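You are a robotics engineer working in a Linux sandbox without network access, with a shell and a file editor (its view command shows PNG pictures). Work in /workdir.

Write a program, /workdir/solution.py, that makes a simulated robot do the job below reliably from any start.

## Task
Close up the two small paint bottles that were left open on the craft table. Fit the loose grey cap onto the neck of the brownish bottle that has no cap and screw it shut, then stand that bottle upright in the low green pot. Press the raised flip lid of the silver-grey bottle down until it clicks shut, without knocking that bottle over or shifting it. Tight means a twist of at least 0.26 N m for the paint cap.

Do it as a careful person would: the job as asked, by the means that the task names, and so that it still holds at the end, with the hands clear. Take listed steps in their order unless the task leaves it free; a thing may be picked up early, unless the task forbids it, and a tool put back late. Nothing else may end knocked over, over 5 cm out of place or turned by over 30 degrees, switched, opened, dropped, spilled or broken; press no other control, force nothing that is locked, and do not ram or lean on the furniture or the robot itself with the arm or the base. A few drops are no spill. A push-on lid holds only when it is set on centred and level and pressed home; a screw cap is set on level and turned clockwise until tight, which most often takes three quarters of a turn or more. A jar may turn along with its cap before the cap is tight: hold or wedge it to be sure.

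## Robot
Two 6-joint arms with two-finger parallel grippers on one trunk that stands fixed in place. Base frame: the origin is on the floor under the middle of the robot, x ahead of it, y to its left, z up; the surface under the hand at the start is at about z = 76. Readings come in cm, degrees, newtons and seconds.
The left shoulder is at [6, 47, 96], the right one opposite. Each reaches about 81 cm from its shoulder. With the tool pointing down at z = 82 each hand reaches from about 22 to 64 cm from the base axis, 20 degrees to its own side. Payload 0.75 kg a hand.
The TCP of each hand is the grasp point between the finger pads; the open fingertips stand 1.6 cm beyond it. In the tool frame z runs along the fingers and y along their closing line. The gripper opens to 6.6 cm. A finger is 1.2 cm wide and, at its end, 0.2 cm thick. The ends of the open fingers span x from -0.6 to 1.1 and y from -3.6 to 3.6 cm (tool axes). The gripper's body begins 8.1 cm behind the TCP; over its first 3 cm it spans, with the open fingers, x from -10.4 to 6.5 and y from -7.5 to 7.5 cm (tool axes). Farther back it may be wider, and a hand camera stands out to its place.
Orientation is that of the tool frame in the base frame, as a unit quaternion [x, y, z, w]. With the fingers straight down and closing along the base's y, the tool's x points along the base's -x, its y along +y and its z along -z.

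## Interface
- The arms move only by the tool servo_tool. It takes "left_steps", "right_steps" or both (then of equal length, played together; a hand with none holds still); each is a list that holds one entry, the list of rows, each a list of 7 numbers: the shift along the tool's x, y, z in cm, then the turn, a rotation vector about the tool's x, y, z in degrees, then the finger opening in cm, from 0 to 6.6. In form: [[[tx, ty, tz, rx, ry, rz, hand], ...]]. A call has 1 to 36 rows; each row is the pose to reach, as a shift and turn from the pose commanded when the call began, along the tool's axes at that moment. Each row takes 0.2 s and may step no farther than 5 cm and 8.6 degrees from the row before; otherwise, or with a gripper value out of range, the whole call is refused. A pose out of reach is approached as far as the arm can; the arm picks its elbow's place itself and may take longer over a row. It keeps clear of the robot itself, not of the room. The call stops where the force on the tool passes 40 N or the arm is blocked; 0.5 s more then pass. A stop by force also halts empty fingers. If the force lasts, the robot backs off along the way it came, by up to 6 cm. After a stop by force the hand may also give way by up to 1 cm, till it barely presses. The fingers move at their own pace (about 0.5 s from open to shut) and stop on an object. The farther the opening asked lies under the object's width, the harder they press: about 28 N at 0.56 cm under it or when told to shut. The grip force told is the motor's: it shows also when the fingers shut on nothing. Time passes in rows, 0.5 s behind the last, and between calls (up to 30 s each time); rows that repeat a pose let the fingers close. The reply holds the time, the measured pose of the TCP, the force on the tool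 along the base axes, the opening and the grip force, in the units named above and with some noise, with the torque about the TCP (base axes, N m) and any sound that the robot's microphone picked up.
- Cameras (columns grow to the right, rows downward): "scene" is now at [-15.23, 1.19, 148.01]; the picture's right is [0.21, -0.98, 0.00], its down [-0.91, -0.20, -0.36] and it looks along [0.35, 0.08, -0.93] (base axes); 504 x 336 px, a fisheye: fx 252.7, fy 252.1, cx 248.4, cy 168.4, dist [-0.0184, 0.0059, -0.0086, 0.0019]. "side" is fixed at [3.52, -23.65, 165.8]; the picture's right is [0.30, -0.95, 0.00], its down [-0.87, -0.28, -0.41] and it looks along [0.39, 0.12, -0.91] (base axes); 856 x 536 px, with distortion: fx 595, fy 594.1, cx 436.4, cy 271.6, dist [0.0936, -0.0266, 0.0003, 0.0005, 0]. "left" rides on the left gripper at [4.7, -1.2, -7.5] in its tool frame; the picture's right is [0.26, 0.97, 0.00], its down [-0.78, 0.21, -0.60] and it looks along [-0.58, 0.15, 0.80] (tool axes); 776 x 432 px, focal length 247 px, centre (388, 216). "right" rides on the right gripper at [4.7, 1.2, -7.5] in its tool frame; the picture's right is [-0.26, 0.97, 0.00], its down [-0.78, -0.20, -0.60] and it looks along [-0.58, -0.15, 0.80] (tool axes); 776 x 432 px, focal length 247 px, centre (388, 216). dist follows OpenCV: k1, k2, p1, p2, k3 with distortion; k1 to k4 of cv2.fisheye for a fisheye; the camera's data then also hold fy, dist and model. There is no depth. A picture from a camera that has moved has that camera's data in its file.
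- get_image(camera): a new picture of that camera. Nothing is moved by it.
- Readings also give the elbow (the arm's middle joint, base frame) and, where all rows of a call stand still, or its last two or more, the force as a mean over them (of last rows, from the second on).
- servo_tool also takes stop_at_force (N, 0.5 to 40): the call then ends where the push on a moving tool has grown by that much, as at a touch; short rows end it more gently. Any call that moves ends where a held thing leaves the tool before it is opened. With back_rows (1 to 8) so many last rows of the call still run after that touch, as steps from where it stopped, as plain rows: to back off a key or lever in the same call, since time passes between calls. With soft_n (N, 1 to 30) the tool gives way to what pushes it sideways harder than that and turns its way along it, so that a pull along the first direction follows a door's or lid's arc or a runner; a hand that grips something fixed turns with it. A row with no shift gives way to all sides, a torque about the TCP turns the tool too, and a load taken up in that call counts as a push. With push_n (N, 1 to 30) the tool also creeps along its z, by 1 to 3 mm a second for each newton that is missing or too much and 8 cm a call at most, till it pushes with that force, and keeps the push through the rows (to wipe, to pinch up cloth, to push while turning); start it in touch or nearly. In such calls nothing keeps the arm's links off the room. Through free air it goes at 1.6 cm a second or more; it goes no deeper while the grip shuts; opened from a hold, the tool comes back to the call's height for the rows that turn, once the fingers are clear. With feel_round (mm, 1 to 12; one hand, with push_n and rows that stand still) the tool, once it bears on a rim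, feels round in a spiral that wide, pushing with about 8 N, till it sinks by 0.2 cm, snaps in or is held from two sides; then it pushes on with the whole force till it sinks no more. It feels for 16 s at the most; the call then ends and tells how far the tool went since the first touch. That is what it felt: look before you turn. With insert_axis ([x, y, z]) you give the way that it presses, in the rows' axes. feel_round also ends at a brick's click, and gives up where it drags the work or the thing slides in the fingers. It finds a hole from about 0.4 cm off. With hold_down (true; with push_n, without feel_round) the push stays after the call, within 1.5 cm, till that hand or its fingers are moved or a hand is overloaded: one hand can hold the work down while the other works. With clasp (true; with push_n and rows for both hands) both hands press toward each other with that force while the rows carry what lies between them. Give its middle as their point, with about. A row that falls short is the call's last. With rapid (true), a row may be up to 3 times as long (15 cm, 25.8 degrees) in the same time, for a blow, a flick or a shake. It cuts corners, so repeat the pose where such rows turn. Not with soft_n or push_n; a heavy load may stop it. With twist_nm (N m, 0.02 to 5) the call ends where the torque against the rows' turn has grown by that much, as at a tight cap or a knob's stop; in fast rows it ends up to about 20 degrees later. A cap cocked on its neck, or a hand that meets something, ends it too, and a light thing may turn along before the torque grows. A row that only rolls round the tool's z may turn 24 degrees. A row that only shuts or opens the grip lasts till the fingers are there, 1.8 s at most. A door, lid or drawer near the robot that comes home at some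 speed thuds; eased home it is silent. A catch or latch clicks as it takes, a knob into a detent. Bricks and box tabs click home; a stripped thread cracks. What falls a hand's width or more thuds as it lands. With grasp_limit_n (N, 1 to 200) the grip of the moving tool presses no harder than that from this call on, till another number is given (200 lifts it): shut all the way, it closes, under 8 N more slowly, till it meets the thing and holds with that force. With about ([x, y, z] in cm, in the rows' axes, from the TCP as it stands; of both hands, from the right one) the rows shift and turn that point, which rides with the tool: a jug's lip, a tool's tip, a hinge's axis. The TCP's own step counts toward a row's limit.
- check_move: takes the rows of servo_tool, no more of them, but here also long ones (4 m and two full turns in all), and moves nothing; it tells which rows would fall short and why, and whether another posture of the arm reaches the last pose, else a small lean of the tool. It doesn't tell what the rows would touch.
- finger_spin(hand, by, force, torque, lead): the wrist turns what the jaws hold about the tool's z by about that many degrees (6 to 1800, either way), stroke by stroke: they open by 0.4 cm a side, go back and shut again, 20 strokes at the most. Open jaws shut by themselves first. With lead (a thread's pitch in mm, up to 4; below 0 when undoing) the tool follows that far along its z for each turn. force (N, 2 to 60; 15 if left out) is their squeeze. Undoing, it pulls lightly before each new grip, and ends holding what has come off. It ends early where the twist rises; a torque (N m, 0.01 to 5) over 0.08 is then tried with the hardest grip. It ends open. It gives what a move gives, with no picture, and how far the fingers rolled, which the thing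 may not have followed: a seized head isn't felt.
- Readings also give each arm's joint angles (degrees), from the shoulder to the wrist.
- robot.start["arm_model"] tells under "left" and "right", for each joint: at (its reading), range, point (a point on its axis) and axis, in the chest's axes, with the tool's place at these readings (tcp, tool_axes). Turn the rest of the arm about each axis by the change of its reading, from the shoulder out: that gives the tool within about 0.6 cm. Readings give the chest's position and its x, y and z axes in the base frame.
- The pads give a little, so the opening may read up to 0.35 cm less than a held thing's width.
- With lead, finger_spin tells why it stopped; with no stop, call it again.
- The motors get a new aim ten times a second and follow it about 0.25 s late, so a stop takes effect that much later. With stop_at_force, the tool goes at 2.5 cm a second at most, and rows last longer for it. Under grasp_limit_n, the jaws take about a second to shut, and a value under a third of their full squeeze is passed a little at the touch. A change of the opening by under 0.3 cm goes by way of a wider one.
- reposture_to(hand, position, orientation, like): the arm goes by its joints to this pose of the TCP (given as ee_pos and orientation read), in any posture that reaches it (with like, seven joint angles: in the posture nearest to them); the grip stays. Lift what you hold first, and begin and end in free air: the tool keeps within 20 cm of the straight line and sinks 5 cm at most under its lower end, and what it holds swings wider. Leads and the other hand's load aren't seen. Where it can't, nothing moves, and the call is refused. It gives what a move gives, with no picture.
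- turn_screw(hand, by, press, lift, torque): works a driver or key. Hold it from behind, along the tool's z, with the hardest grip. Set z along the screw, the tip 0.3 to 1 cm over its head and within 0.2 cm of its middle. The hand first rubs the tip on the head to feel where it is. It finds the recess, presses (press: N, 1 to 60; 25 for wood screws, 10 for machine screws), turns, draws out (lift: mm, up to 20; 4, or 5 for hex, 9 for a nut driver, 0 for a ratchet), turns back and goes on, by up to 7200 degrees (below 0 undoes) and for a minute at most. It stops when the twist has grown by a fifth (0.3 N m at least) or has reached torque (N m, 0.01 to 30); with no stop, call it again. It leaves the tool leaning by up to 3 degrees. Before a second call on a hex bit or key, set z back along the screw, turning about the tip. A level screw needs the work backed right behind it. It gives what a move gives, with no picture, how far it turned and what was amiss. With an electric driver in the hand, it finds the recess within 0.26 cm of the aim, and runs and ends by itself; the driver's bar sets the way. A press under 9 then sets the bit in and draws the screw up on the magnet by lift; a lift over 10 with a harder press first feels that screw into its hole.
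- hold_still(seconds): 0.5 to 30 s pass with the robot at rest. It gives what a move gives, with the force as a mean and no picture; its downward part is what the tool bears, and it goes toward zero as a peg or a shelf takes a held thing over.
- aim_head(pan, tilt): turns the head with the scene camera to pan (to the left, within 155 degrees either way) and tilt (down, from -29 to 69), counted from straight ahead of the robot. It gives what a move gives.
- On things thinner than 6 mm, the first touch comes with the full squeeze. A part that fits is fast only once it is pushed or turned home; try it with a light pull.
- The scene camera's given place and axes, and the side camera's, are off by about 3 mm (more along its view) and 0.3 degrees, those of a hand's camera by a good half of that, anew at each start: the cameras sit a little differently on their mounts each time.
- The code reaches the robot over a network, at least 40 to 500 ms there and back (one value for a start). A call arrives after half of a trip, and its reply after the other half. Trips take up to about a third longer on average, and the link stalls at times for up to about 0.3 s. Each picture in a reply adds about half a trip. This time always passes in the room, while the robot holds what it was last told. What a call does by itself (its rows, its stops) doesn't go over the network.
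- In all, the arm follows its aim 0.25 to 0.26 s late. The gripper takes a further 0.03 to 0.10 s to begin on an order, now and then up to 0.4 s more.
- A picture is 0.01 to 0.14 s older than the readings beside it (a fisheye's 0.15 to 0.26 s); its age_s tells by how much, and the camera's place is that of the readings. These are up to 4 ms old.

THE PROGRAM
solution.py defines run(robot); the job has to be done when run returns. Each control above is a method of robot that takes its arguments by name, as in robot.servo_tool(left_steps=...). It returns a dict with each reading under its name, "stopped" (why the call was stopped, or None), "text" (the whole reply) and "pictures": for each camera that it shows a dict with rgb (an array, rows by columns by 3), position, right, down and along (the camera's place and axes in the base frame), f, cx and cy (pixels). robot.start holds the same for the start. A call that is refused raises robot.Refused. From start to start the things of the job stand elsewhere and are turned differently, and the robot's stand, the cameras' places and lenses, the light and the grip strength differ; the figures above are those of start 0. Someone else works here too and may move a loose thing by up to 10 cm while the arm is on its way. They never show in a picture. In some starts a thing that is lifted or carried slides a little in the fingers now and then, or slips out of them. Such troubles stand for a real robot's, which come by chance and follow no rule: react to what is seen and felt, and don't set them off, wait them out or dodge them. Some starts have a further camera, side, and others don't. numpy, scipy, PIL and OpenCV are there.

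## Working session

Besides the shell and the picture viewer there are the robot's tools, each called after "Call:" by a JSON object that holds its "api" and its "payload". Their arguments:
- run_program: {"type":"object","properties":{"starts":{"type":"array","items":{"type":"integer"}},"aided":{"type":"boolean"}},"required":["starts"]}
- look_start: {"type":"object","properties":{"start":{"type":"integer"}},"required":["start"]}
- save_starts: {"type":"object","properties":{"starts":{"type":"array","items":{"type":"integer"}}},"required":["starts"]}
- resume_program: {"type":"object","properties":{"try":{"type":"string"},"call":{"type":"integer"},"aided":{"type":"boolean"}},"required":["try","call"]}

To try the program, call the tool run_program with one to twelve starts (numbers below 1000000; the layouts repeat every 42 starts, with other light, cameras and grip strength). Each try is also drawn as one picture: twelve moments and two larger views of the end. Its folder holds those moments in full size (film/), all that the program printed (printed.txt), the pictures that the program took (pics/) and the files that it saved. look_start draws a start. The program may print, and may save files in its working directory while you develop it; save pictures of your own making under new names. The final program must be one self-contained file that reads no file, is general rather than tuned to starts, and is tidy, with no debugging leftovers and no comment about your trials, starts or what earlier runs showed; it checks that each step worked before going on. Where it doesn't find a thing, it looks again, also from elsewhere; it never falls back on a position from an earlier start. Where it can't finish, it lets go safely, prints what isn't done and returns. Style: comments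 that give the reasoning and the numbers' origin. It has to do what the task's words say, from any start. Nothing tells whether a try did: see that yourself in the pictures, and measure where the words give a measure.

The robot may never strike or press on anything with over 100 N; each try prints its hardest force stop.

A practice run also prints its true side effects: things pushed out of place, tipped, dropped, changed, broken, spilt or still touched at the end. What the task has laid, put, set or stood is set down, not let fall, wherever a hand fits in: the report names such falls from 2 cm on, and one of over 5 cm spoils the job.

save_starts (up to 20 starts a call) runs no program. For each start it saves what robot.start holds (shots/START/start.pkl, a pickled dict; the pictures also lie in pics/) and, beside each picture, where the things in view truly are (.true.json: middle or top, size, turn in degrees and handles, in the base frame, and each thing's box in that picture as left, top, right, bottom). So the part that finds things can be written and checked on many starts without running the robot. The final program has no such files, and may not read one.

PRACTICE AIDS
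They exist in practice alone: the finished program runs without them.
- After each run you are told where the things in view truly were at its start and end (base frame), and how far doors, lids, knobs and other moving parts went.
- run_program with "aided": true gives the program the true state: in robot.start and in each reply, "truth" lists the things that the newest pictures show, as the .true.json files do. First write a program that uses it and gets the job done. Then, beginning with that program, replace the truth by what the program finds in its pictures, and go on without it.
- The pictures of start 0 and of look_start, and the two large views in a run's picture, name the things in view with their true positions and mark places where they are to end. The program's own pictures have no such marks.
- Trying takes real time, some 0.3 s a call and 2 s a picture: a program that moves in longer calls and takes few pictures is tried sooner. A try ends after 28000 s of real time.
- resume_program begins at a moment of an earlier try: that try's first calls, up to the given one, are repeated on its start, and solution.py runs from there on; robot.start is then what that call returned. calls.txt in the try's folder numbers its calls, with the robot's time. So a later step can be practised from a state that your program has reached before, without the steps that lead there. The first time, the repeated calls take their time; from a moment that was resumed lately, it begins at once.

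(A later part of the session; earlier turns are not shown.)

```bash
cd /workdir && cat dev/p2_camera.py dev/p3_shapes.py
```

```text
# ---------------------------------------------------------------- pictures

# A finger's cross-sections as they show in its own camera: z, half width, thickness.
FINGER = [(1.7, 0.6, 0.35), (-3.0, 1.5, 2.7), (-3.6, 2.1, 4.0), (-5.0, 2.4, 4.6), (-8.0, 2.4, 4.6)]
FAINT = 0.035       # an edge of this contrast per pixel counts half; the wood's grain has less


class View:
    """A picture and the true pose of the camera that took it."""

    def __init__(self, picture, arm=None):
        self.picture, self.arm = picture, arm
        self.rgb = np.ascontiguousarray(picture["rgb"], np.uint8)
        self.lens = [float(picture.get(key, picture["f"])) for key in ("f", "fy", "cx", "cy")]
        self.place = self.given_place = np.array(picture["position"], float)
        self.axes = self.given_axes = turn(rotvec(
            np.array([picture["right"], picture["down"], picture["along"]]).T))
        self.free = np.zeros(self.rgb.shape[:2], np.uint8)   # where no finger hides the room
        self.free[3:-3, 3:-3] = 1
        if arm:
            self.joints = arm.joints()
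            self.gap = float(arm.read("finger_gap"))
            self.correct()
            self.mask_fingers()

    def true_pose(self, offset, mount):
        """The camera's place and axes, given the errors of the joints and of its mount."""
        read, read_axes, _ = self.arm.forward(self.joints)
        place, axes, _ = self.arm.forward(self.joints + offset)
        return (place + axes @ (read_axes.T @ (self.given_place - read) + mount[:3]),
                axes @ turn(mount[3:]) @ read_axes.T @ self.given_axes)

    def correct(self, play=0.0):
        self.place, self.axes = self.true_pose(self.arm.offset + play, self.arm.mount)

    def mask_fingers(self):
        """Blank the two fingers, which are wedges from one cross-section to the next."""
        place, axes, _ = self.arm.forward(self.joints + self.arm.offset)
        for side in (-1, 1):
            corners = np.array([[(x, side * (self.gap / 2 + y), z)
                                 for x in (-half_width, half_width) for y in (0, thickness)]
                                for z, half_width, thickness in FINGER])
            pixels = self.project(place + corners @ axes.T).astype(np.int32)
            for front, back in zip(pixels, pixels[1:]):
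                cv2.fillConvexPoly(self.free, cv2.convexHull(np.r_[front, back]), 0)
        self.free = cv2.erode(self.free, np.ones((5, 5), np.uint8))

    def pixels(self, u, v):
        """Pixels (column, row) of the rays with these slopes to the right and downward."""
        fx, fy, cx, cy = self.lens
        return np.stack([fx * u + cx, fy * v + cy], axis=-1)

    def project(self, points):
        """Pixels of points in the base frame."""
        x, y, z = np.moveaxis((points - self.place) @ self.axes, -1, 0)
        return self.pixels(x / np.maximum(z, 0.1), y / np.maximum(z, 0.1))

    @cached_property
    def edge_maps(self):
        """Thin edges as (cos, sin) of twice their normal's angle, spread over 1, 2 and 3 pixels.

        On logarithms an edge is as strong in the shade as in the sun; steps of hue count
        double, since shadows make none. The maps are kept in bytes to save memory.
        """
        logs = cv2.GaussianBlur(np.log(self.rgb + np.float32(25)), (0, 0), 0.8)
        red, green, blue = cv2.split(logs)
        image = cv2.merge([(red + green + blue) / 3, 1.5 * (red - blue), 2 * green - red - blue])
        across, down = (cv2.Sobel(image, -1, *order, scale=1 / 8) for order in ((1, 0), (0, 1)))
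        squared = ((across + 1j * down) ** 2).sum(axis=2)
        step = 2e4 * np.sqrt(squared)
        thin = cv2.Canny(np.int16(step.real), np.int16(step.imag), 1, 1, L2gradient=True)
        edges = (thin > 0) * self.free * squared / (np.abs(squared) + FAINT ** 2)
        edges = np.dstack([edges.real, edges.imag, np.abs(edges)]).astype(np.float32)
        maps = {}
        for blur in (1, 2, 3):
            spread = cv2.GaussianBlur(edges, (0, 0), blur) * blur * np.sqrt(2 * np.pi)
            spread = spread / np.maximum(spread[..., 2:], 1) * [1, 1, 0]
            maps[blur] = np.uint8(np.rint(127 * (spread + 1))) * self.free[..., None]
        return maps

    def edges_at(self, pixels, blur):
        """The edge map's cos and sin at these pixels, and whether the room is in sight there."""
        cos, sin, free = cv2.split(sample(self.edge_maps[blur], pixels) / np.float32(127))
        return cos - free, sin - free, free


def sample(image, pixels, how=cv2.INTER_LINEAR):
    """Image values at an array of pixels (rows by columns by 2); zero outside the image."""
    return cv2.remap(image, np.clip(pixels, -9, 9999).astype(np.float32), None, how)


def table_grid(x_range, y_range, step):
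    x, y = np.meshgrid(np.arange(*x_range, step), np.arange(*y_range, step), indexing="ij")
    return np.stack([x, y, np.full_like(x, TABLE)], axis=-1)


# ---------------------------------------------------------------- self-calibration

def table_features(view):
    """Marks in a picture, described as seen from straight above so that all views agree."""
    grid = table_grid((22, 88), (-62, 38), 0.1)
    pixels = view.project(grid)
    plan = sample(cv2.cvtColor(view.rgb, cv2.COLOR_RGB2GRAY), pixels, cv2.INTER_CUBIC)
    mask = cv2.erode(sample(view.free, pixels, cv2.INTER_NEAREST), np.ones((15, 15), np.uint8))
    sift = cv2.SIFT_create(contrastThreshold=0.012)
    # The strongest mark of each 1.2 cm cell, so that they spread over the whole picture.
    cells = {(int(k.pt[0] / 12), int(k.pt[1] / 12)): k
             for k in sorted(sift.detect(plan, mask), key=lambda k: k.response) if k.size < 15}
    if len(cells) < 15:
        return None
    for key in cells.values():
        key.angle = 0
    keys, descriptors = sift.compute(plan, list(cells.values()))
    spots = np.array([(k.pt[1] - 0.25, k.pt[0] - 0.25, 0.0) for k in keys]) * 0.1 + grid[0, 0]
    return spots, (spots - view.place) @ view.axes, descriptors


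def match_views(views):
    """Marks seen twice: the two views' numbers and the two rays in their cameras' axes."""
    features = [(i, f) for i, f in enumerate(map(table_features, views)) if f]
    numbers, rays = [], []
    for count, (i, (spots_i, rays_i, marks_i)) in enumerate(features):
        for j, (spots_j, rays_j, marks_j) in features[:count]:
            pairs = np.array([(best.queryIdx, best.trainIdx) for best, second
                              in cv2.BFMatcher().knnMatch(marks_i, marks_j, k=2)
                              if best.distance < 0.75 * second.distance])
            if len(pairs) < 15:
                continue
            _, good = cv2.findHomography(spots_i[pairs[:, 0], :2], spots_j[pairs[:, 1], :2],
                                         cv2.RANSAC, 1.0)
            if good is not None and good.sum() >= 12:
                pairs = pairs[good[:, 0] > 0]
                numbers += [(i, j)] * len(pairs)
                rays += [(rays_i[a], rays_j[b]) for a, b in pairs]
    return np.array(numbers, int).reshape(-1, 2), np.array(rays).reshape(-1, 2, 3)


def ray_misses(origins, rays):
    """How far pairs of rays pass each other, in units of the 0.3 px that a mark is good for."""
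    slopes = rays / rays[..., 2:]
    hits = origins + slopes * (TABLE + 0.5 - origins[..., 2:])
    noise = np.linalg.norm(hits - origins, axis=(1, 2))[:, None] * 0.3 / 247
    miss = (hits[:, 0, :2] - hits[:, 1, :2]) / noise
    spread = (slopes[:, 0, :2] - slopes[:, 1, :2]) / noise
    # Each mark takes the height that suits it best, within some 4 cm of the table.
    height = -(miss * spread).sum(1) / ((spread ** 2).sum(1) + 4.0 ** -2)
    return np.c_[miss + spread * height[:, None], height / 4.0]


def calibrate(arms, views):
    """Find the joint and mount errors that make the rays to the same marks meet.

    Returns for each arm how many pairs of rays bear the result out.
    """
    numbers, rays = match_views(views)
    if len(numbers) < 100:
        return [0] * len(arms)
    # Expected sizes, from the robot's description: joints 2.5 degrees, mount 2 mm and 0.2
    # degrees; and for each picture a little flex of the joints.
    size = np.r_[np.tile([2.5] * 6 + [0.2] * 6, len(arms)),
                 np.tile([0.07] * 3 + [0.15] * 3, len(views))]
    slots = [np.r_[12 * arms.index(view.arm) + np.arange(12), 12 * len(arms) + 6 * k + np.arange(6)]
             for k, view in enumerate(views)]
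    columns = np.repeat((6 * numbers[..., None] + np.arange(6)).reshape(-1, 12), 3, axis=0)
    errors = np.zeros(len(size))
    for tolerance in np.maximum(1.5, 40 * 0.55 ** np.arange(10)):
        places, axes = np.zeros((len(views), 3)), np.zeros((len(views), 3, 3))
        chain = np.zeros((6 * len(views), len(size)))   # how each error moves each camera
        for k, (view, slot) in enumerate(zip(views, slots)):
            own = np.r_[errors[slot[:6]] + errors[slot[12:]], errors[slot[6:12]]]
            places[k], axes[k] = view.true_pose(own[:6], own[6:])
            for n, nudged in enumerate(own + 1e-3 * np.eye(12)):
                place, turned = view.true_pose(nudged[:6], nudged[6:])
                change = np.r_[place - places[k], rotvec(turned @ axes[k].T)] / 1e-3
                chain[6 * k:6 * k + 6, slot[n::12]] = change[:, None]
        origins, lines = places[numbers], np.einsum("nkij,nkj->nki", axes[numbers], rays)
        miss = ray_misses(origins, lines)
        slopes = np.stack([ray_misses(origins + d[:, :3], lines + np.cross(np.radians(d[:, 3:]), lines))
                           - miss for d in 1e-4 * np.eye(12).reshape(12, 2, 6)], axis=-1) / 1e-4
        # 0.3: the same mark comes up in many pairs. The rest fades false matches out.
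        weight = 0.3 / np.sqrt(1 + (miss ** 2).sum(1, keepdims=True) / tolerance ** 2)
        system = sparse.csr_matrix(((slopes * weight[..., None]).ravel(), columns.ravel(),
                                    12 * np.arange(miss.size + 1)), (miss.size, len(chain)))
        errors -= np.linalg.solve(
            chain.T @ (system.T @ system).toarray() @ chain + np.diag(size ** -2.0),
            chain.T @ (system.T @ (miss * weight).ravel()) + errors / size ** 2)
    for k, arm in enumerate(arms):
        arm.offset, arm.mount = errors[12 * k:12 * k + 12].reshape(2, 6)
    for view, slot in zip(views, slots):
        view.correct(errors[slot[12:]])
    met = numbers[np.linalg.norm(miss, axis=1) < 2].ravel()
    return [sum(views[k].arm is arm for k in met) for arm in arms]


# ---------------------------------------------------------------- shapes

Fit = namedtuple("Fit", "foot axis score")


def upright(axis):
    return axis[2] > 0.7


class Shape:
    """A solid of revolution, given by the edges that it shows in a picture.

    sides: (radius, from height, to height) of cylinders, which show two straight outlines.
    rings: (radius, height, part) of circles. Seen from above, a "top" shows whole, a "far"
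    ring shows its far half and a "near" ring its near half; seen from below, all show the
    near half.
    """

    def __init__(self, name, radius, height, sides, rings, coloured=None):
        self.name, self.radius, self.height, self.coloured = name, radius, height, coloured
        arcs = {"top": range(-174, 180, 12), "near": range(-72, 73, 16), "far": range(108, 253, 16)}
        # Points on the edges: radius, height, angle from the side facing the camera, on a ring?
        points = [(radius, height, angle, False) for radius, low, high in sides
                  for angle in (-90, 90) for height in np.arange(low + 0.3, high, 0.6)]
        points += [(radius, height, angle, True) for radius, height, part in rings
                   for angle in arcs[part]]
        radii, self.heights, angles, ring = np.float32(points).T
        cos, sin = np.cos(np.radians(angles)), np.sin(np.radians(angles))
        self.in_front = (np.abs(angles) < 75) | (ring == 0)
        # Both in the terms of `frame` in agreement. From close by, a cylinder looks as
        # wide as if it stood nearer by its radius squared over twice the distance.
        self.points = np.array([radii * cos, radii * sin, self.heights,
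                                radii ** 2 / 2 * (1 - ring), np.ones_like(ring)])
        self.directions = np.array([-sin * ring, cos * ring, 1 - ring])

    def agreement(self, views, places, axes, blur):
        """For each pose, the share of the outline in sight that lies on edges of its direction."""
        met, seen = np.zeros((2, len(places)))
        for view in views:
            foot = (places - view.place) @ view.axes
            axis = np.broadcast_to(axes @ view.axes, foot.shape)
            level = -(foot * axis).sum(1, keepdims=True)
            toward = -foot - level * axis
            distance = np.maximum(np.linalg.norm(toward, axis=1, keepdims=True), self.radius)
            toward = unit(toward)
            frame = np.float32([toward, np.cross(axis, toward), axis, toward / distance, foot]).T
            x, y, z = frame.copy() @ self.points
            dx, dy, dz = frame[..., :3].copy() @ self.directions
            u, v = x / np.maximum(z, 0.1), y / np.maximum(z, 0.1)
            du, dv = dx - u * dz, dy - v * dz
            cos, sin, free = view.edges_at(view.pixels(u, v), blur)
            shown = self.in_front | (level > self.heights)
            along = (cos * (dv * dv - du * du) - 2 * sin * du * dv) / (du * du + dv * dv + 1e-9)
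            met += (along * shown).mean(axis=1)
            seen += (free * shown).mean(axis=1)
        return met / np.maximum(seen, 0.5 * np.sqrt(len(views)))

    def fit(self, views, foot, spread, axis=UP, tilt=0.0):
        """The pose near the given one that agrees best.

        spread (cm along x, y, z) and tilt (degrees about the middle) tell how far off the given
        pose may be. Random poses are tried, then more round the best, on ever sharper edges.
        """
        size = np.r_[np.broadcast_to(spread, 3), [np.radians(tilt)] * 3]
        chance = np.random.default_rng(0)
        mean, root = np.zeros(6), np.eye(6)
        for blur, count in [(3, 4000)] + [(2, 600)] * 3 + [(1, 400)] * 6:
            tries = mean + chance.normal(size=(count, 6)) @ root
            axes = unit(axis + (tries * size)[:, 3:])
            feet = foot + (tries * size)[:, :3] + (axis - axes) * self.height / 2
            scores = self.agreement(views, feet, axes, blur)
            # Of poses that agree equally, those nearer to the given one come first.
            best = np.argsort(0.005 * (tries ** 2) @ (size > 0) - scores)[:40]
            mean = tries[best[0]]
            root = np.linalg.qr((tries[best] - mean) / np.sqrt(40), mode="r")
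        return Fit(feet[best[0]], axes[best[0]], scores[best[0]])

    def resting(self, spot, axis):
        """Where its foot is if it rests on that spot of the table, on an end or on its side."""
        middle = self.height / 2 if abs(axis[2]) > 0.7 else self.radius
        return spot + middle * UP - axis * self.height / 2

    def search(self, views, directions):
        """The best pose on the table with its axis near one of these directions, or None."""
        grid = table_grid(*IN_REACH, 0.4)
        parts = np.array_split(grid.reshape(-1, 3), grid.size // 2000 + 1)
        scores = np.array([
            np.hstack([self.agreement(views, self.resting(part, axis), axis, 3) for part in parts])
            for axis in directions]).reshape(-1, *grid.shape[:2])
        best, axes = scores.max(axis=0), np.array(directions)[scores.argmax(axis=0)]
        peaks = best == ndimage.maximum_filter(best, 9)
        first = np.argsort(-best[peaks])[:4]
        fits = [self.fit(views, self.resting(spot, axis), 0.3, axis, 0 if upright(axis) else 4)
                for spot, axis in zip(grid[peaks][first], axes[peaks][first])]
        return best_of(fit for fit in fits if fit.score > FOUND and self.coloured(views, fit))


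def best_of(fits):
    return max(filter(None, fits), key=lambda fit: fit.score, default=None)


def colour(views, fit, radius, heights):
    """Median log colour of a cylinder round the fit's axis, on the side facing each camera."""
    samples = [np.zeros((1, 3))]
    for view in views:
        toward = unit(np.cross(np.cross(fit.axis, view.place - fit.foot), fit.axis))
        ring = turn(np.outer(range(-50, 51, 20), fit.axis)) @ toward * radius
        pixels = view.project(fit.foot + ring + np.outer(heights, fit.axis)[:, None])
        samples.append(sample(view.rgb, pixels)[sample(view.free, pixels) > 0])
    return np.log(np.median(np.vstack(samples), axis=0) + 5)


def dark_label(views, fit):
    """The brown bottle's label is far darker than its shoulder; the silver one's is not."""
    return (colour(views, fit, 1.7, [4, 5, 6, 6.7]) - colour(views, fit, 1.6, [7.5]))[2] < -0.5


def grey_top(views, fit):
    red, _, blue = colour(views, fit, 0.7, [2.2])
    return red - blue < 0.45


def green_wall(views, fit):
    red, green, _ = colour(views, fit, 3.9, [4.5, 5.5])
    return green - red > -0.1


IN_REACH = (24, 64), (-60, 22)
SURE, FOUND, STILL_THERE = 0.5, 0.4, 0.3
BODY, FOOT, LABEL = (1.7, 0.2, 7.4), (1.65, 0.1, "near"), (1.7, 7.2, "near")
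NECK, MOUTH = (1.05, 8.0, 9.4), (1.0, 9.4, "top")
BROWN = Shape("brown bottle", 1.7, 9.4, [BODY, NECK], [FOOT, LABEL, MOUTH], dark_label)
CAPPED = Shape("capped bottle", 1.7, 10.4, [BODY, (1.4, 8.1, 10.2)],
               [FOOT, LABEL, (1.4, 8.05, "near"), (1.36, 10.28, "top")], dark_label)
SILVER = Shape("silver bottle", 2.0, 13.0, [BODY, (1.4, 8.1, 9.7)],
               [FOOT, (1.4, 8.05, "near"), (1.4, 9.7, "near")],
               lambda views, fit: not dark_label(views, fit))
CAP = Shape("cap", 1.5, 2.3, [(1.4, 0.0, 2.2)], [(1.4, 0.0, "near"), (1.36, 2.23, "top")], lambda views, fit: True)
POT = Shape("green pot", 4.3, 6.4, [], [(3.4, 6.55, "top")], green_wall)
POT_FROM_ABOVE = Shape("green pot", 4.3, 6.4, [],
                       [(3.25, 6.45, "near"), (3.6, 6.4, "near"), (4.15, 3.0, "near")])
OPENING = Shape("bottle's neck", 1.7, 9.4, [NECK], [LABEL, MOUTH])
COLLAR = Shape("silver bottle", 1.7, 9.7, [(1.4, 8.1, 9.7)],
               [FOOT, (1.4, 8.05, "near"), (1.4, 9.7, "near")])
LID = Shape("flip lid", 1.4, 0.6, [], [(1.36, 0.27, "top"), (1.36, -0.27, "near")])


def lid_pose(sightings, azimuths=range(0, 360, 6)):
    """Azimuth of the flip lid's hinge and the lid's angle, from (view, bottle's foot) pairs."""
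    azimuths, angles = (a.ravel() for a in np.meshgrid(azimuths, range(0, 151, 6)))
    out = turn(np.outer(azimuths, UP))[..., 0]
    cos, sin = np.cos(np.radians(angles))[:, None], np.sin(np.radians(angles))[:, None]
    normals = sin * out + cos * UP
    # The hinge lies 9.7 cm high and 1.47 cm off the axis; the lid is 0.56 cm thick.
    middles = 9.7 * UP + 1.47 * (out - cos * out + sin * UP) + 0.28 * normals
    scores = 0
    for view, foot in sightings:
        facing = np.sign(((view.place - foot - middles) * normals).sum(-1, keepdims=True))
        scores += LID.agreement([view], foot + middles, facing * normals, 2)
    return azimuths[scores.argmax()], angles[scores.argmax()]


def cap_pose(views, fit):
    return fit[:2]
```

```bash
cd /workdir && for f in dbg.py fault.py fault_lib.py mk.sh rep.sh seton.py brief.sh show.py draw.py sights.py ed.py caplid.py sum.py; do echo "=== $f"; cat dev/$f; done; ls runs | tail -20
```

```text
=== dbg.py


# ======== development wrapper
import pickle as _pk, time as _tm, traceback as _tb
np.set_printoptions(precision=2, suppress=True, linewidth=200)
_LOG = []
_TXT = open('dbg.txt', 'w')
_TRUE = {}
def dbg(*a):
    print(*[round(float(x), 2) if isinstance(x, (float, np.floating)) else x for x in a], file=_TXT, flush=True)
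def _truth(T):
    o = {}
    for t in T or []:
        n = t['name']
        if n == 'water pot' and 'centre' in t: o['pot'] = t
        elif n == 'silver paint bottle': o['silver'] = t
        elif n == 'silver bottle flip lid': o['lid'] = t
        elif n == 'stone taupe paint bottle': o['brown'] = t
        elif n == 'stone taupe bottle flip lid': o['caplid'] = t
    for t in T or []:
        if t['name'] == 'paint cap' and 'caplid' in o and np.linalg.norm(np.array(t['centre']) - o['caplid']['centre']) < 2.5: o['cap'] = t
    if 'caplid' in o: o['caplid'] = {'now': round(o['caplid']['now'])}
    o = {k: [b for a, b in t.items() if a in ('centre', 'yaw', 'tilt', 'now')] for k, t in o.items()}
    new = {k: v for k, v in o.items() if _TRUE.get(k) != v}
    _TRUE.update(o)
    return ' '.join(f'{k}={v}' for k, v in new.items()).replace(', ', ',')
class _Spy:
    def __init__(s, robot):
        s._r = robot; s.start = robot.start; s.Refused = robot.Refused; s.n = 0
        _LOG.append(('start', {}, {k: v for k, v in robot.start.items() if k != 'pictures'}))
        dbg('START', _truth(robot.start.get('truth')))
    def __getattr__(s, name):
        def f(**kw):
            r = getattr(s._r, name)(**kw); s.n += 1
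            _LOG.append((name, kw, r))
            if name != 'get_image':
                h = kw.get('hand') or ('left' if 'left_steps' in kw else 'right')
                extra = {k: v for k, v in r.items() if k not in s.start and 'allow a turn' not in k and k != 'truth' and 'mean force' not in k and 'stopped' not in k}
                if 't' in r:
                    dbg(f'  #{s.n}', h[0], 'p', r[h + '_ee_pos'], 'q6', r[h + '_joint angles'][6], 'F', r[h + '_ft_force'], 'Tz', r[h + '_wrist_torque'][2], 'g', r[h + '_finger_gap'], r[h + '_gripper_force'], {k: v for k, v in kw.items() if 'steps' not in k} or '', (r['stopped'] or '')[28:100], extra or '', _truth(r.get('truth')))
                else: dbg(f'  #{s.n}', name, r['text'])
            else: dbg(f'  #{s.n} pic', kw['camera'], _truth(r.get('truth')))
            return {k: v for k, v in r.items() if k != 'truth'}
        return f
def note(key, val): _LOG.append(('note', key, val))
_fit = Shape.fit
def _fit2(s, views, place, spread, axis=UP, tilt=0.0):
    r = _fit(s, views, place, spread, axis, tilt)
    dbg('FIT', s.name, len(views), r[0], 'd', r[0] - place, *(['lean', np.degrees(r[1][:2])] if tilt else []), 'score', r[2])
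    note('fit', (s.name, len(views), place, spread, axis, tilt, tuple(r), dict(_TRUE)))
    return r
Shape.fit = _fit2
_follow = Arm.follow
def _follow2(s, path):
    p0 = s.pose()[0]; _follow(s, path); p = s.forward(path[-1])[0]
    note('miss', (s.side, p - p0, s.pose()[0] - p, path[-1], s.joints() + s.offset - path[-1]))
Arm.follow = _follow2
_cal = calibrate
def calibrate(arms, views):
    r = _cal(arms, views); c = [x for a in arms for x in (a.offset, a.mount)]
    dbg('CAL', r, *c); note('calib', c)
    return r
def _trace(name):
    f = getattr(Job, name)
    def g(s, *a, **k):
        dbg('>>', name, *[getattr(x, 'name', getattr(x, 'side', '')) for x in a]); note('tag', name)
        try: return f(s, *a, **k)
        except Trouble as e: dbg('!!', name, e); raise
    setattr(Job, name, g)
for _n in ('find_things', 'turn_up', 'carry', 'park', 'hold', 'pick', 'put_down', 'shift', 'cap_bottle', 'set_cap_on', 'screw_cap', 'stand_in_pot', 'shut_lid', 'let_go'):
    if hasattr(Job, _n): _trace(_n)
_lp = lid_pose
def lid_pose(*s):
    r = _lp(*s); dbg('LID', *r); return r
_print = print
def print(*a, **k):
    if not k and not str(a[0]).startswith('Done'): dbg('SAY', *a)
    _print(*a, **k)
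_run = run
def run(robot):
    t = _tm.process_time()
    try: _run(_Spy(robot))
    except Exception: print(_tb.format_exc()[-200:]); dbg(_tb.format_exc())
    dbg('cpu', _tm.process_time() - t)
    _pk.dump(_LOG, open('log.pkl', 'wb'))
=== fault.py
# fault.py "{start: [faults]}" -> builds solution.py with them
import sys,glob,json,os
F=eval(sys.argv[1]);out=[]
for n,f in F.items():
    T=[t for p in glob.glob(f'/workdir/shots/{n%42}/**/*.true.json',recursive=True) for t in (lambda j:j if isinstance(j,list) else j['things'])(json.load(open(p))) if t['name']=='water pot' and 'centre' in t]
    out.append((T[0]['centre'],f))
open('/workdir/dev/_fault.py','w').write(open('/workdir/dev/fault_lib.py').read()+f'_FAULTS = {out!r}\n')
os.system('sh /workdir/dev/mk.sh _fault.py');print(out)
=== fault_lib.py


# ======== practice-only faults
_F = {'drop': None, 'left': []}
_rows = Arm.rows
def _rows2(s, rows, openings=None, **o):
    if _F['drop'] is not None and s.side == 'right' and len(rows) > 5:
        k = int((len(rows) - 3) * _F['drop']); _F['drop'] = None
        rows = list(rows) + [rows[-1]] * 6
        openings = [0.0] * k + [4.5] * (len(rows) - k - 1) + [4.5]
        r = _rows(s, rows, openings, **o); raise Trouble('test: dropped')
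    return _rows(s, rows, openings, **o)
Arm.rows = _rows2
def _once(name):
    for f in _F['left']:
        if f[0] == name:
            _F['left'].remove(f); return f
_bring = Worker.bring
def _bring2(s, foot, axes=None, *a, **k):
    if apart(foot, s.load_pose()[0]) > 5:
        f = _once('drop ' + s.load.name)
        if f:
            if len(f) > 2:    # tip the hand first, so that the thing lands on its side
                p, ax = s.right.pose(); p = p + (foot - s.load_pose()[0]) * f[1]
                s.right.move(p + f[3] * UP, turn(f[2]) @ ax); s.right.rows(np.zeros((5, 6)), 6.0); s.load = None
                raise Trouble('test: dropped')
            _F['drop'] = f[1]
            try: return _bring(s, foot, axes, *a, **k)
            finally: s.load = None
    return _bring(s, foot, axes, *a, **k)
Worker.bring = _bring2
_find = Job.find_things
def _find2(s):
    _find(s)
    f = _once('moved')
    if f: s.at[globals()[f[1]]] = s.at[globals()[f[1]]] + np.array([*f[2], 0])
Job.find_things = _find2
_init = Job.__init__
def _init2(s, robot):
    _init(s, robot)
    key = tuple(np.round(robot.start['left_ee_pos'] + robot.start['right_ee_pos']))
    T = [t for t in robot.start.get('truth', []) if t['name'] == 'water pot' and 'centre' in t][0]
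    _F['left'] = list(min(_FAULTS, key=lambda f: apart(f[0], T['centre']))[1])
Job.__init__ = _init2
=== mk.sh
cd /workdir/dev; cat p1_motion.py p2_camera.py p3_shapes.py p4_job.py "$@" dbg.py > ../solution.py; python -m py_compile ../solution.py
=== rep.sh
cd /workdir; date; python dev/sum.py runs/$1_*; python dev/moved.py runs/$1_*; python dev/tight.py runs/$1_* | awk '{printf "%s %s n=%d %s; ", substr($1,10),$2,NF-3,$NF}'; echo; grep -h -E "^LID|^cpu" runs/$1_*/dbg.txt | tr '\n' ' '
=== seton.py
import sys,re,os,ast,numpy as np
np.set_printoptions(precision=2,suppress=True,linewidth=200)
for run in sys.argv[1:]:
    if not os.path.exists(run+'/dbg.txt'): continue
    T={int(m[1]):float(m[2]) for l in open(run+'/calls.txt') for m in [re.match(r'\s*(\d+)\D.*?([\d.]+) s',l)] if m}
    S={};p=None;k=0
    for l in open(run+'/dbg.txt'):
        old=dict(S);po=p
        for a,v in re.findall(r'(\w+)=(\[\[.*?\].*?\])',l): S[a]=ast.literal_eval(v)
        m=re.match(r'  #(\d+) r p (\[.*?\])',l)
        if 'neck' in l: k=0
        if m: p=np.array(eval(m[2]));k+=1
        if 'feel_round' in l:
            u=p[:2]-[6,-47];u/=np.linalg.norm(u);R=np.array([[u[0],-u[1],0],[u[1],u[0],0],[0,0,1]]);n=int(m[1])
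            f=lambda s:(np.array(s['cap'][0])-s['brown'][0]-[0,0,5.5])@R
            print(os.path.basename(run)[:3],run.split('start')[1],'moves',k-1,'before',f(old),'tilt',old['cap'][2],'hand',(p-po)@R,'t %.0f'%(T.get(n,0)-T.get(n-1,0)))
=== brief.sh
# brief.sh RUN FROM_REGEX NLINES : log without the surveys' moves
awk "/$2/,0" /workdir/runs/$1/dbg.txt | grep -v -E "FIT .* 20 .*score (0.[012]|0.3[0-4]?$|-)" | awk '/>> find_things/{s=1} /^FIT/{s=0} !(s&&!/=\[/)' | grep -v -E "^>> (park|let_go)|^SAY|^  #[0-9]+ l |pic (left|right) *$" | sed 's/q6.*Tz [-0-9.]* //; s/  */ /g' | cut -c1-170 | head -$3
=== show.py
# show.py RUN cols width n[:x0,y0,x1,y1] ...   pictures by dbg call number -> /tmp/m.png
import sys
sys.path.insert(0,'/workdir/dev')
from common import *
cols,w=int(sys.argv[1]),int(sys.argv[2]);ims=[];P={}
for a in sys.argv[3:]:
    if 'start' in a:
        run=a;P=[None]+[l for l in log(a)[1:] if l[0]!='note'];continue
    n,*c=a.split(':');l=P[int(n)];im=np.ascontiguousarray(l[2]['pictures'][l[1]['camera']]['rgb'][...,::-1])
    if c:
        x0,y0,x1,y1=map(int,c[0].split(','));im=im[y0:y1,x0:x1]
    im=cv2.resize(im,(w,int(im.shape[0]*w/im.shape[1])),interpolation=cv2.INTER_CUBIC if w>im.shape[1] else cv2.INTER_AREA)
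    cv2.putText(im,run+' #'+n,(3,14),0,.5,(0,255,0),1);ims.append(im)
h=max(i.shape[0] for i in ims)
ims=[np.pad(i,((0,h-i.shape[0]),(0,0),(0,0))) for i in ims]
while len(ims)%cols: ims.append(ims[0]*0)
cv2.imwrite('/tmp/m.png',np.vstack([np.hstack(ims[i:i+cols]) for i in range(0,len(ims),cols)]))
=== draw.py
# draw.py RUN n ...  : picture n with the outlines of the fits that were made on it -> /tmp/m.png
import sys
sys.path.insert(0,'/workdir/dev')
from sights import *
def outline(v,sh,foot,axis):
    t=v.place-foot;t=unit(t-axis*(t@axis));P=sh.points
    return v.project(foot+P[0][:,None]*t+P[1][:,None]*np.cross(axis,t)+P[2][:,None]*axis)
def crop(v,items,half=75,k=3,label=''):
    P=[outline(v,*i) for i in items];c=P[-1].mean(0).astype(int)
    im=cv2.getRectSubPix(v.rgb[...,::-1].copy(),(2*half+1,2*half+1),(float(c[0]),float(c[1])));im=cv2.resize(im,None,fx=k,fy=k,interpolation=cv2.INTER_CUBIC)
    for p,col in zip(P,[(0,0,255),(255,0,0),(0,255,0)]):
        for x in (p-c+half+.5)*k-.5: cv2.circle(im,tuple(np.rint(x).astype(int).tolist()),1,col,-1)
    cv2.putText(im,label,(3,14),0,.5,(0,255,0),1)
    return im
def sheet(ims,cols):
    while len(ims)%cols: ims.append(ims[0]*0)
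    cv2.imwrite('/tmp/m.png',np.vstack([np.hstack(ims[i:i+cols]) for i in range(0,len(ims),cols)]))
if __name__=='__main__':
    ims=[]
    for a in sys.argv[1:]:
        if 'start' in a: S=list(sights(a));run=a;continue
        s=[x for x in S if x[1].n==int(a)]
        ims.append(crop(s[0][1],[(sh,r[6][0],r[6][1]) for t,v,sh,r in s],label=run+' #'+a))
    sheet(ims,min(3,len(ims)))
=== sights.py
import sys
sys.path.insert(0,'/workdir/dev')
from off import *
g=lib('p1_motion.py','p2_camera.py','p3_shapes.py');globals().update({k:v for k,v in g.items() if not k.startswith('__')})
SH={'brown bottle':BROWN,'capped bottle':CAPPED,'silver bottle':SILVER,'cap':CAP,'green pot':POT,"bottle's neck":OPENING}
def sights(run):
    arms,V=replay(g,run);n=0;tag=''
    for name,kw,r in log(run)[1:]:
        if name!='note': n+=1;continue
        if kw=='tag': tag=r
        if kw=='fit' and r[1]==1 and n in V: yield tag,V[n],SH[r[0]],r
if __name__=='__main__':
    rng=np.random.default_rng(1);R={}
    for run in sys.argv[1:]:
        for tag,v,sh,r in sights(os.path.basename(run)):
            if r[5] or (sh is SILVER and v.arm.side=='right'): continue
            true=r[6][0];e=R.setdefault((sh.name,tag),[[],[]]);e[0].append(r[6][2])
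            for d in (1.5,2,3,4,6):
                f=sh.fit([v],true+d*heading(rng.uniform(0,360)),0.4)
                if np.linalg.norm(f.foot-true)>0.6: e[1].append((f.score,d,np.linalg.norm(f.foot-true),f.foot[2]-true[2]))
    for k,(a,b) in R.items():
        b=sorted(b,reverse=True)
        print(k,'n',len(a),'true',np.round(np.percentile(a,[0,10,50]),2),'wrong',len(b),np.round(b[:3],2).tolist())
=== ed.py
class Ed:
    def __init__(s,p): s.p='/workdir/dev/'+p; s.s=open(s.p).read()
    def __call__(s,a,b):
        assert s.s.count(a)==1,(s.s.count(a),a)
        s.s=s.s.replace(a,b); open(s.p,'w').write(s.s)
    def between(s,a,b,new):
        i=s.s.index(a);j=s.s.index(b,i) if b else len(s.s)
        s.s=s.s[:i]+new+s.s[j:]; open(s.p,'w').write(s.s)
=== caplid.py
import sys
sys.path.insert(0,'/workdir/dev')
from common import *
for run in sys.argv[1:]:
    run=os.path.basename(run);tag='';out=[];n=0
    for name,kw,r in log(run)[1:]:
        if name=='note':
            if kw=='tag': tag=r
            continue
        n+=1
        b=[t for t in r.get('truth',[]) if t['name']=='stone taupe bottle flip lid']
        if b and 't' in r and b[0]['now']>.7: out.append(f"#{n} {tag[:5]} {b[0]['now']} g{r['right_finger_gap']}"+('T' if 'twist_nm' in kw else ''))
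    print(run,' '.join(out[:9]))
=== sum.py
# one line per try: troubles, lowest fit scores, in-hand slides, things that jumped
import sys,re,os
for run in sys.argv[1:]:
    if not os.path.exists(run+'/dbg.txt'): continue
    L=open(run+'/dbg.txt').read().split('\n');out=[];n=0;low={}
    for l in L:
        m=re.match(r'  #(\d+)',l)
        if m: n=int(m[1])
        if l.startswith('!!') and not(out and out[-1].startswith(f'#{n} !!')): out.append(f'#{n} '+l[:110])
        m=re.match(r"FIT (.*?) 1 \[.*?\] d \[(.*?)\](?: lean \[(.*?)\])? score (.*)",l)
        if m:
            d=max(abs(float(x)) for x in m[2].split());le=max(abs(float(x)) for x in (m[3] or '0').split())
            if d>(.3 if m[3] else .8) or le>4 or float(m[4])<.42: out.append(f'#{n} {m[1]} d={d} lean={le} s={m[4]}')
        if 'Error' in l or l.startswith('SAY'): out.append(l[:150])
    print(os.path.basename(run),n,' | '.join(out))
023_start23
024_start22
024_start24
024_start25
024_start26
025_start27
025_start28
025_start29
025_start30
025_start31
025_start32
026_start27
026_start29
026_start33
026_start34
026_start35
026_start36
027_start37
027_start38
027_start39
```

```bash
cd /workdir && python dev/seton.py runs/02[3-7]_* ; cat runs/026_start27/calls.txt | sed -n 95,135p | cut -c1-150
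```

```text
023 22 moves 8 before [-0.14  0.02  0.1 ] tilt 0 hand [ 0.33  0.04 -1.22] t 11
023 23 moves 5 before [0.  0.  0.4] tilt 0 hand [ 0.05  0.11 -1.42] t 13
024 22 moves 7 before [0.08 0.06 0.6 ] tilt 0 hand [ 0.17 -0.12 -1.61] t 11
024 24 moves 4 before [-0.12  0.16  0.2 ] tilt 1 hand [ 0.34 -0.11 -1.45] t 12
024 25 moves 4 before [-0.06  0.08  0.2 ] tilt 0 hand [ 0.21 -0.08 -1.19] t 10
024 26 moves 4 before [-0.12  0.16  0.5 ] tilt 0 hand [-0.21 -0.17 -1.6 ] t 10
025 27 moves 6 before [-0.06  0.08  0.4 ] tilt 0 hand [-0.18 -0.16 -1.39] t 13
025 28 moves 4 before [-0.06  0.08  0.5 ] tilt 0 hand [-0.23 -0.06 -1.44] t 10
025 29 moves 4 before [0.08 0.06 0.3 ] tilt 0 hand [-0.34 -0.07 -1.33] t 9
025 30 moves 2 before [0.16 0.12 0.3 ] tilt 0 hand [ 0.24 -0.09 -1.63] t 11
025 31 moves 5 before [0.  0.  0.5] tilt 0 hand [-0.37 -0.16 -1.46] t 9
025 32 moves 4 before [-0.06  0.08  0.5 ] tilt 0 hand [-0.45 -0.05 -1.47] t 10
026 27 moves 4 before [-0.06  0.08  0.5 ] tilt 0 hand [ 0.26  0.01 -0.41] t 18
026 27 moves 7 before [0.  0.  0.3] tilt 0 hand [ 0.28  0.04 -0.32] t 18
026 27 moves 4 before [-0.2  0.1  0.4] tilt 0 hand [-0.17 -0.07 -1.36] t 9
026 29 moves 6 before [-0.14  0.02  0.4 ] tilt 1 hand [ 0.83  0.03 -1.45] t 10
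026 29 moves 7 before [0.1 0.2 0.6] tilt 1 hand [ 0.06 -0.24 -1.81] t 11
026 33 moves 5 before [-0.06  0.08  0.4 ] tilt 0 hand [ 0.03  0.02 -1.47] t 9
026 34 moves 4 before [-0.06  0.08  0.4 ] tilt 0 hand [-0.35 -0.05 -1.42] t 9
026 35 moves 4 before [0.02 0.14 0.3 ] tilt 4 hand [ 0.51 -0.08 -0.19] t 18
026 35 moves 4 before [0.02 0.14 0.6 ] tilt 1 hand [ 0.22 -0.07 -1.6 ] t 10
026 36 moves 4 before [-0.12  0.16  0.4 ] tilt 1 hand [ 0.37  0.   -0.58] t 18
026 36 moves 5 before [-0.06  0.08  0.2 ] tilt 0 hand [ 0.02  0.01 -1.38] t 11
027 37 moves 4 before [0.  0.  0.3] tilt 0 hand [-0.01  0.03 -1.34] t 10
027 38 moves 9 before [ 0.06 -0.08  0.5 ] tilt 2 hand [ 0.29  0.03 -0.51] t 18
027 38 moves 7 before [ 0.14 -0.02  0.2 ] tilt 3 hand [ 0.35  0.03 -0.12] t 18
027 38 moves 7 before [0.02 0.14 0.2 ] tilt 3 hand [ 0.38  0.06 -0.16] t 18
95 220.5 s servo_tool
96 222.1 s servo_tool
97 223.8 s servo_tool
98 225.4 s servo_tool
99 226.9 s servo_tool
100 245.1 s servo_tool
101 246.9 s servo_tool
102 248.7 s servo_tool
103 248.9 s get_image
104 250.9 s servo_tool
105 252.7 s servo_tool
106 254.4 s servo_tool
107 256.0 s servo_tool
108 265.1 s servo_tool
109 271.1 s servo_tool
110 273.8 s servo_tool
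111 275.7 s servo_tool
112 277.9 s servo_tool
113 278.1 s get_image
114 279.9 s servo_tool
115 281.5 s servo_tool
116 283.2 s servo_tool
117 289.6 s servo_tool
118 292.3 s servo_tool
119 294.2 s servo_tool
120 296.4 s servo_tool
121 296.6 s get_image
122 298.4 s servo_tool
123 300.0 s servo_tool
124 302.1 s servo_tool
125 304.9 s servo_tool
126 306.7 s servo_tool
127 308.6 s servo_tool
128 308.8 s get_image
129 310.8 s servo_tool
130 312.4 s servo_tool
131 314.1 s servo_tool
132 317.9 s servo_tool
133 320.6 s servo_tool
134 322.5 s servo_tool
135 324.7 s servo_tool
```

```bash
cd /workdir && awk '/>> set_cap_on/,/>> screw_cap/' runs/026_start27/dbg.txt | cut -c1-330
```

```text
>> set_cap_on 
  #81 r p [46.86, -26.84, 80.1] q6 -1.1 F [5.2, 4.0, -3.1] Tz 0.01 g 2.65 24.2    cap=[[46.9,-26.8,78.8],180.0,0]
  #82 r p [46.72, -27.25, 89.29] q6 -1.6 F [-7.8, -4.9, -5.9] Tz -0.04 g 2.65 24.1    cap=[[46.8,-27.3,88.0],180.0,0]
  #83 r p [38.55, -9.76, 89.87] q6 70.7 F [-5.9, -7.4, -4.4] Tz -0.03 g 2.65 24.2    cap=[[38.8,-9.9,88.6],131.0,1]
  #84 pic right 
FIT cap 1 [38.33 -9.83 87.89] d [ 0.04 -0.01  0.02] lean [-0.04  0.2 ] score 0.82
FIT bottle's neck 1 [35.14 -9.1  76.07] d [ 0.07 -0.28 -0.05] score 0.73
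  #85 r p [35.25, -9.04, 88.31] q6 73.8 F [-2.5, -2.2, -3.7] Tz -0.01 g 2.65 23.9    cap=[[35.5,-9.2,87.0],131.0,0]
  #86 r p [35.33, -8.9, 88.51] q6 73.7 F [2.0, 2.3, -3.6] Tz 0.03 g 2.65 24.2    cap=[[35.6,-9.1,87.2],131.0,0]
  #87 r p [35.36, -9.09, 88.19] q6 73.6 F [-6.3, -7.8, -3.8] Tz -0.05 g 2.65 24.7    cap=[[35.6,-9.2,86.9],131.0,0]
  #88 r p [35.41, -8.97, 87.95] q6 73.7 F [-4.4, -6.0, -1.5] Tz -0.03 g 2.65 24.5    cap=[[35.6,-9.1,86.7],131.0,0]
  #89 r p [35.56, -8.76, 87.54] q6 73.3 F [-5.6, -2.5, 7.3] Tz -0.06 g 2.65 24.2 {'push_n': 8, 'feel_round': 3}  {'the right tool went since the first touch': [-0.12, -0.1, 0.02]} brown=[[35.8,-9.1,80.7],-121.0,0] cap=[[35.8,-8.8,86.2],131.0,2]
  #90 r p [35.47, -9.45, 87.92] q6 73.3 F [-5.3, -5.2, -3.3] Tz -0.04 g 2.65 24.1    cap=[[35.7,-9.6,86.6],131.0,0]
  #91 r p [38.21, -10.15, 89.44] q6 70.0 F [-10.2, -10.8, -4.6] Tz 0.01 g 2.65 24.1    cap=[[38.4,-10.3,88.1],131.0,0]
  #92 pic right 
FIT cap 1 [ 37.96 -10.28  87.36] d [ 0.01 -0.06 -0.09] lean [1.14 0.61] score 0.8
FIT bottle's neck 1 [35.19 -9.1  76.01] d [ 0.05  0.   -0.06] score 0.74
  #93 r p [35.6, -9.07, 88.2] q6 73.4 F [8.1, 8.7, 0.1] Tz 0.05 g 2.65 24.1    cap=[[35.8,-9.2,86.9],131.0,0]
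  #94 r p [35.4, -8.96, 88.63] q6 73.7 F [-3.3, -6.4, -5.1] Tz -0.03 g 2.65 24.3    cap=[[35.7,-9.1,87.3],131.0,0]
  #95 r p [35.4, -8.84, 88.17] q6 73.9 F [-2.8, -5.0, -3.5] Tz 0.0 g 2.65 24.2    cap=[[35.7,-9.0,86.9],131.0,0]
  #96 r p [35.32, -8.89, 88.13] q6 73.8 F [-1.7, -1.3, -1.5] Tz 0.0 g 2.65 23.7    cap=[[35.6,-9.0,86.8],131.0,0]
  #97 r p [35.49, -9.03, 87.72] q6 73.7 F [-7.2, -7.4, -1.2] Tz -0.04 g 2.65 24.2    cap=[[35.7,-9.2,86.4],131.0,0]
  #98 r p [35.43, -8.96, 87.74] q6 73.5 F [-2.9, -2.6, -2.4] Tz -0.07 g 2.65 23.9    cap=[[35.7,-9.1,86.5],131.0,0]
  #99 r p [35.51, -8.96, 87.86] q6 73.5 F [4.1, 4.1, -0.6] Tz 0.01 g 2.65 24.0    cap=[[35.8,-9.1,86.5],131.0,0]
  #100 r p [35.65, -8.71, 87.54] q6 73.2 F [-4.8, -1.5, 8.2] Tz -0.01 g 2.65 23.6 {'push_n': 8, 'feel_round': 3}  {'the right tool went since the first touch': [-0.17, -0.09, 0.01]} brown=[[35.8,-9.1,80.7],-120.0,0] cap=[[35.9,-8.8,86.2],131.0,3]
  #101 r p [35.51, -9.38, 88.04] q6 73.1 F [-2.1, -1.6, -2.0] Tz -0.05 g 2.65 24.8    cap=[[35.7,-9.5,86.7],131.0,0]
  #102 r p [38.1, -10.09, 89.52] q6 70.4 F [-7.1, -7.1, -2.4] Tz -0.1 g 2.65 24.2    cap=[[38.3,-10.2,88.2],131.0,0]
  #103 pic right 
FIT cap 1 [ 37.86 -10.18  87.48] d [0.01 0.04 0.03] lean [1.13 0.53] score 0.84
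FIT bottle's neck 1 [35.24 -9.09 76.05] d [0.05 0.01 0.04] score 0.73
  #104 r p [35.79, -9.23, 88.14] q6 72.8 F [7.7, 8.6, 0.2] Tz 0.01 g 2.65 23.7    cap=[[36.0,-9.4,86.8],131.0,0]
  #105 r p [35.5, -9.0, 88.58] q6 73.8 F [2.8, 3.1, -3.0] Tz -0.02 g 2.65 23.9    cap=[[35.7,-9.1,87.3],131.0,0]
  #106 r p [35.47, -8.96, 88.33] q6 73.5 F [2.7, 1.6, 0.1] Tz -0.01 g 2.65 24.2    cap=[[35.7,-9.1,87.0],131.0,0]
  #107 r p [35.39, -9.04, 87.86] q6 73.9 F [-6.0, -9.2, -3.5] Tz -0.02 g 2.65 24.3    cap=[[35.6,-9.2,86.6],130.0,0]
  #108 r p [35.34, -9.22, 86.5] q6 72.9 F [10.6, 11.8, 7.6] Tz 0.01 g 2.65 24.4 {'push_n': 8, 'feel_round': 3} d): it sank and bears again, or is held from two sides; the commanded po {'the right tool went since the first touch': [-0.29, -0.53, -1.02]} brown=[[35.5,-9.3,80.7],-121.0,1] cap=[[35.6,-9.3,85.2],131.0,1]
>> screw_cap  
```

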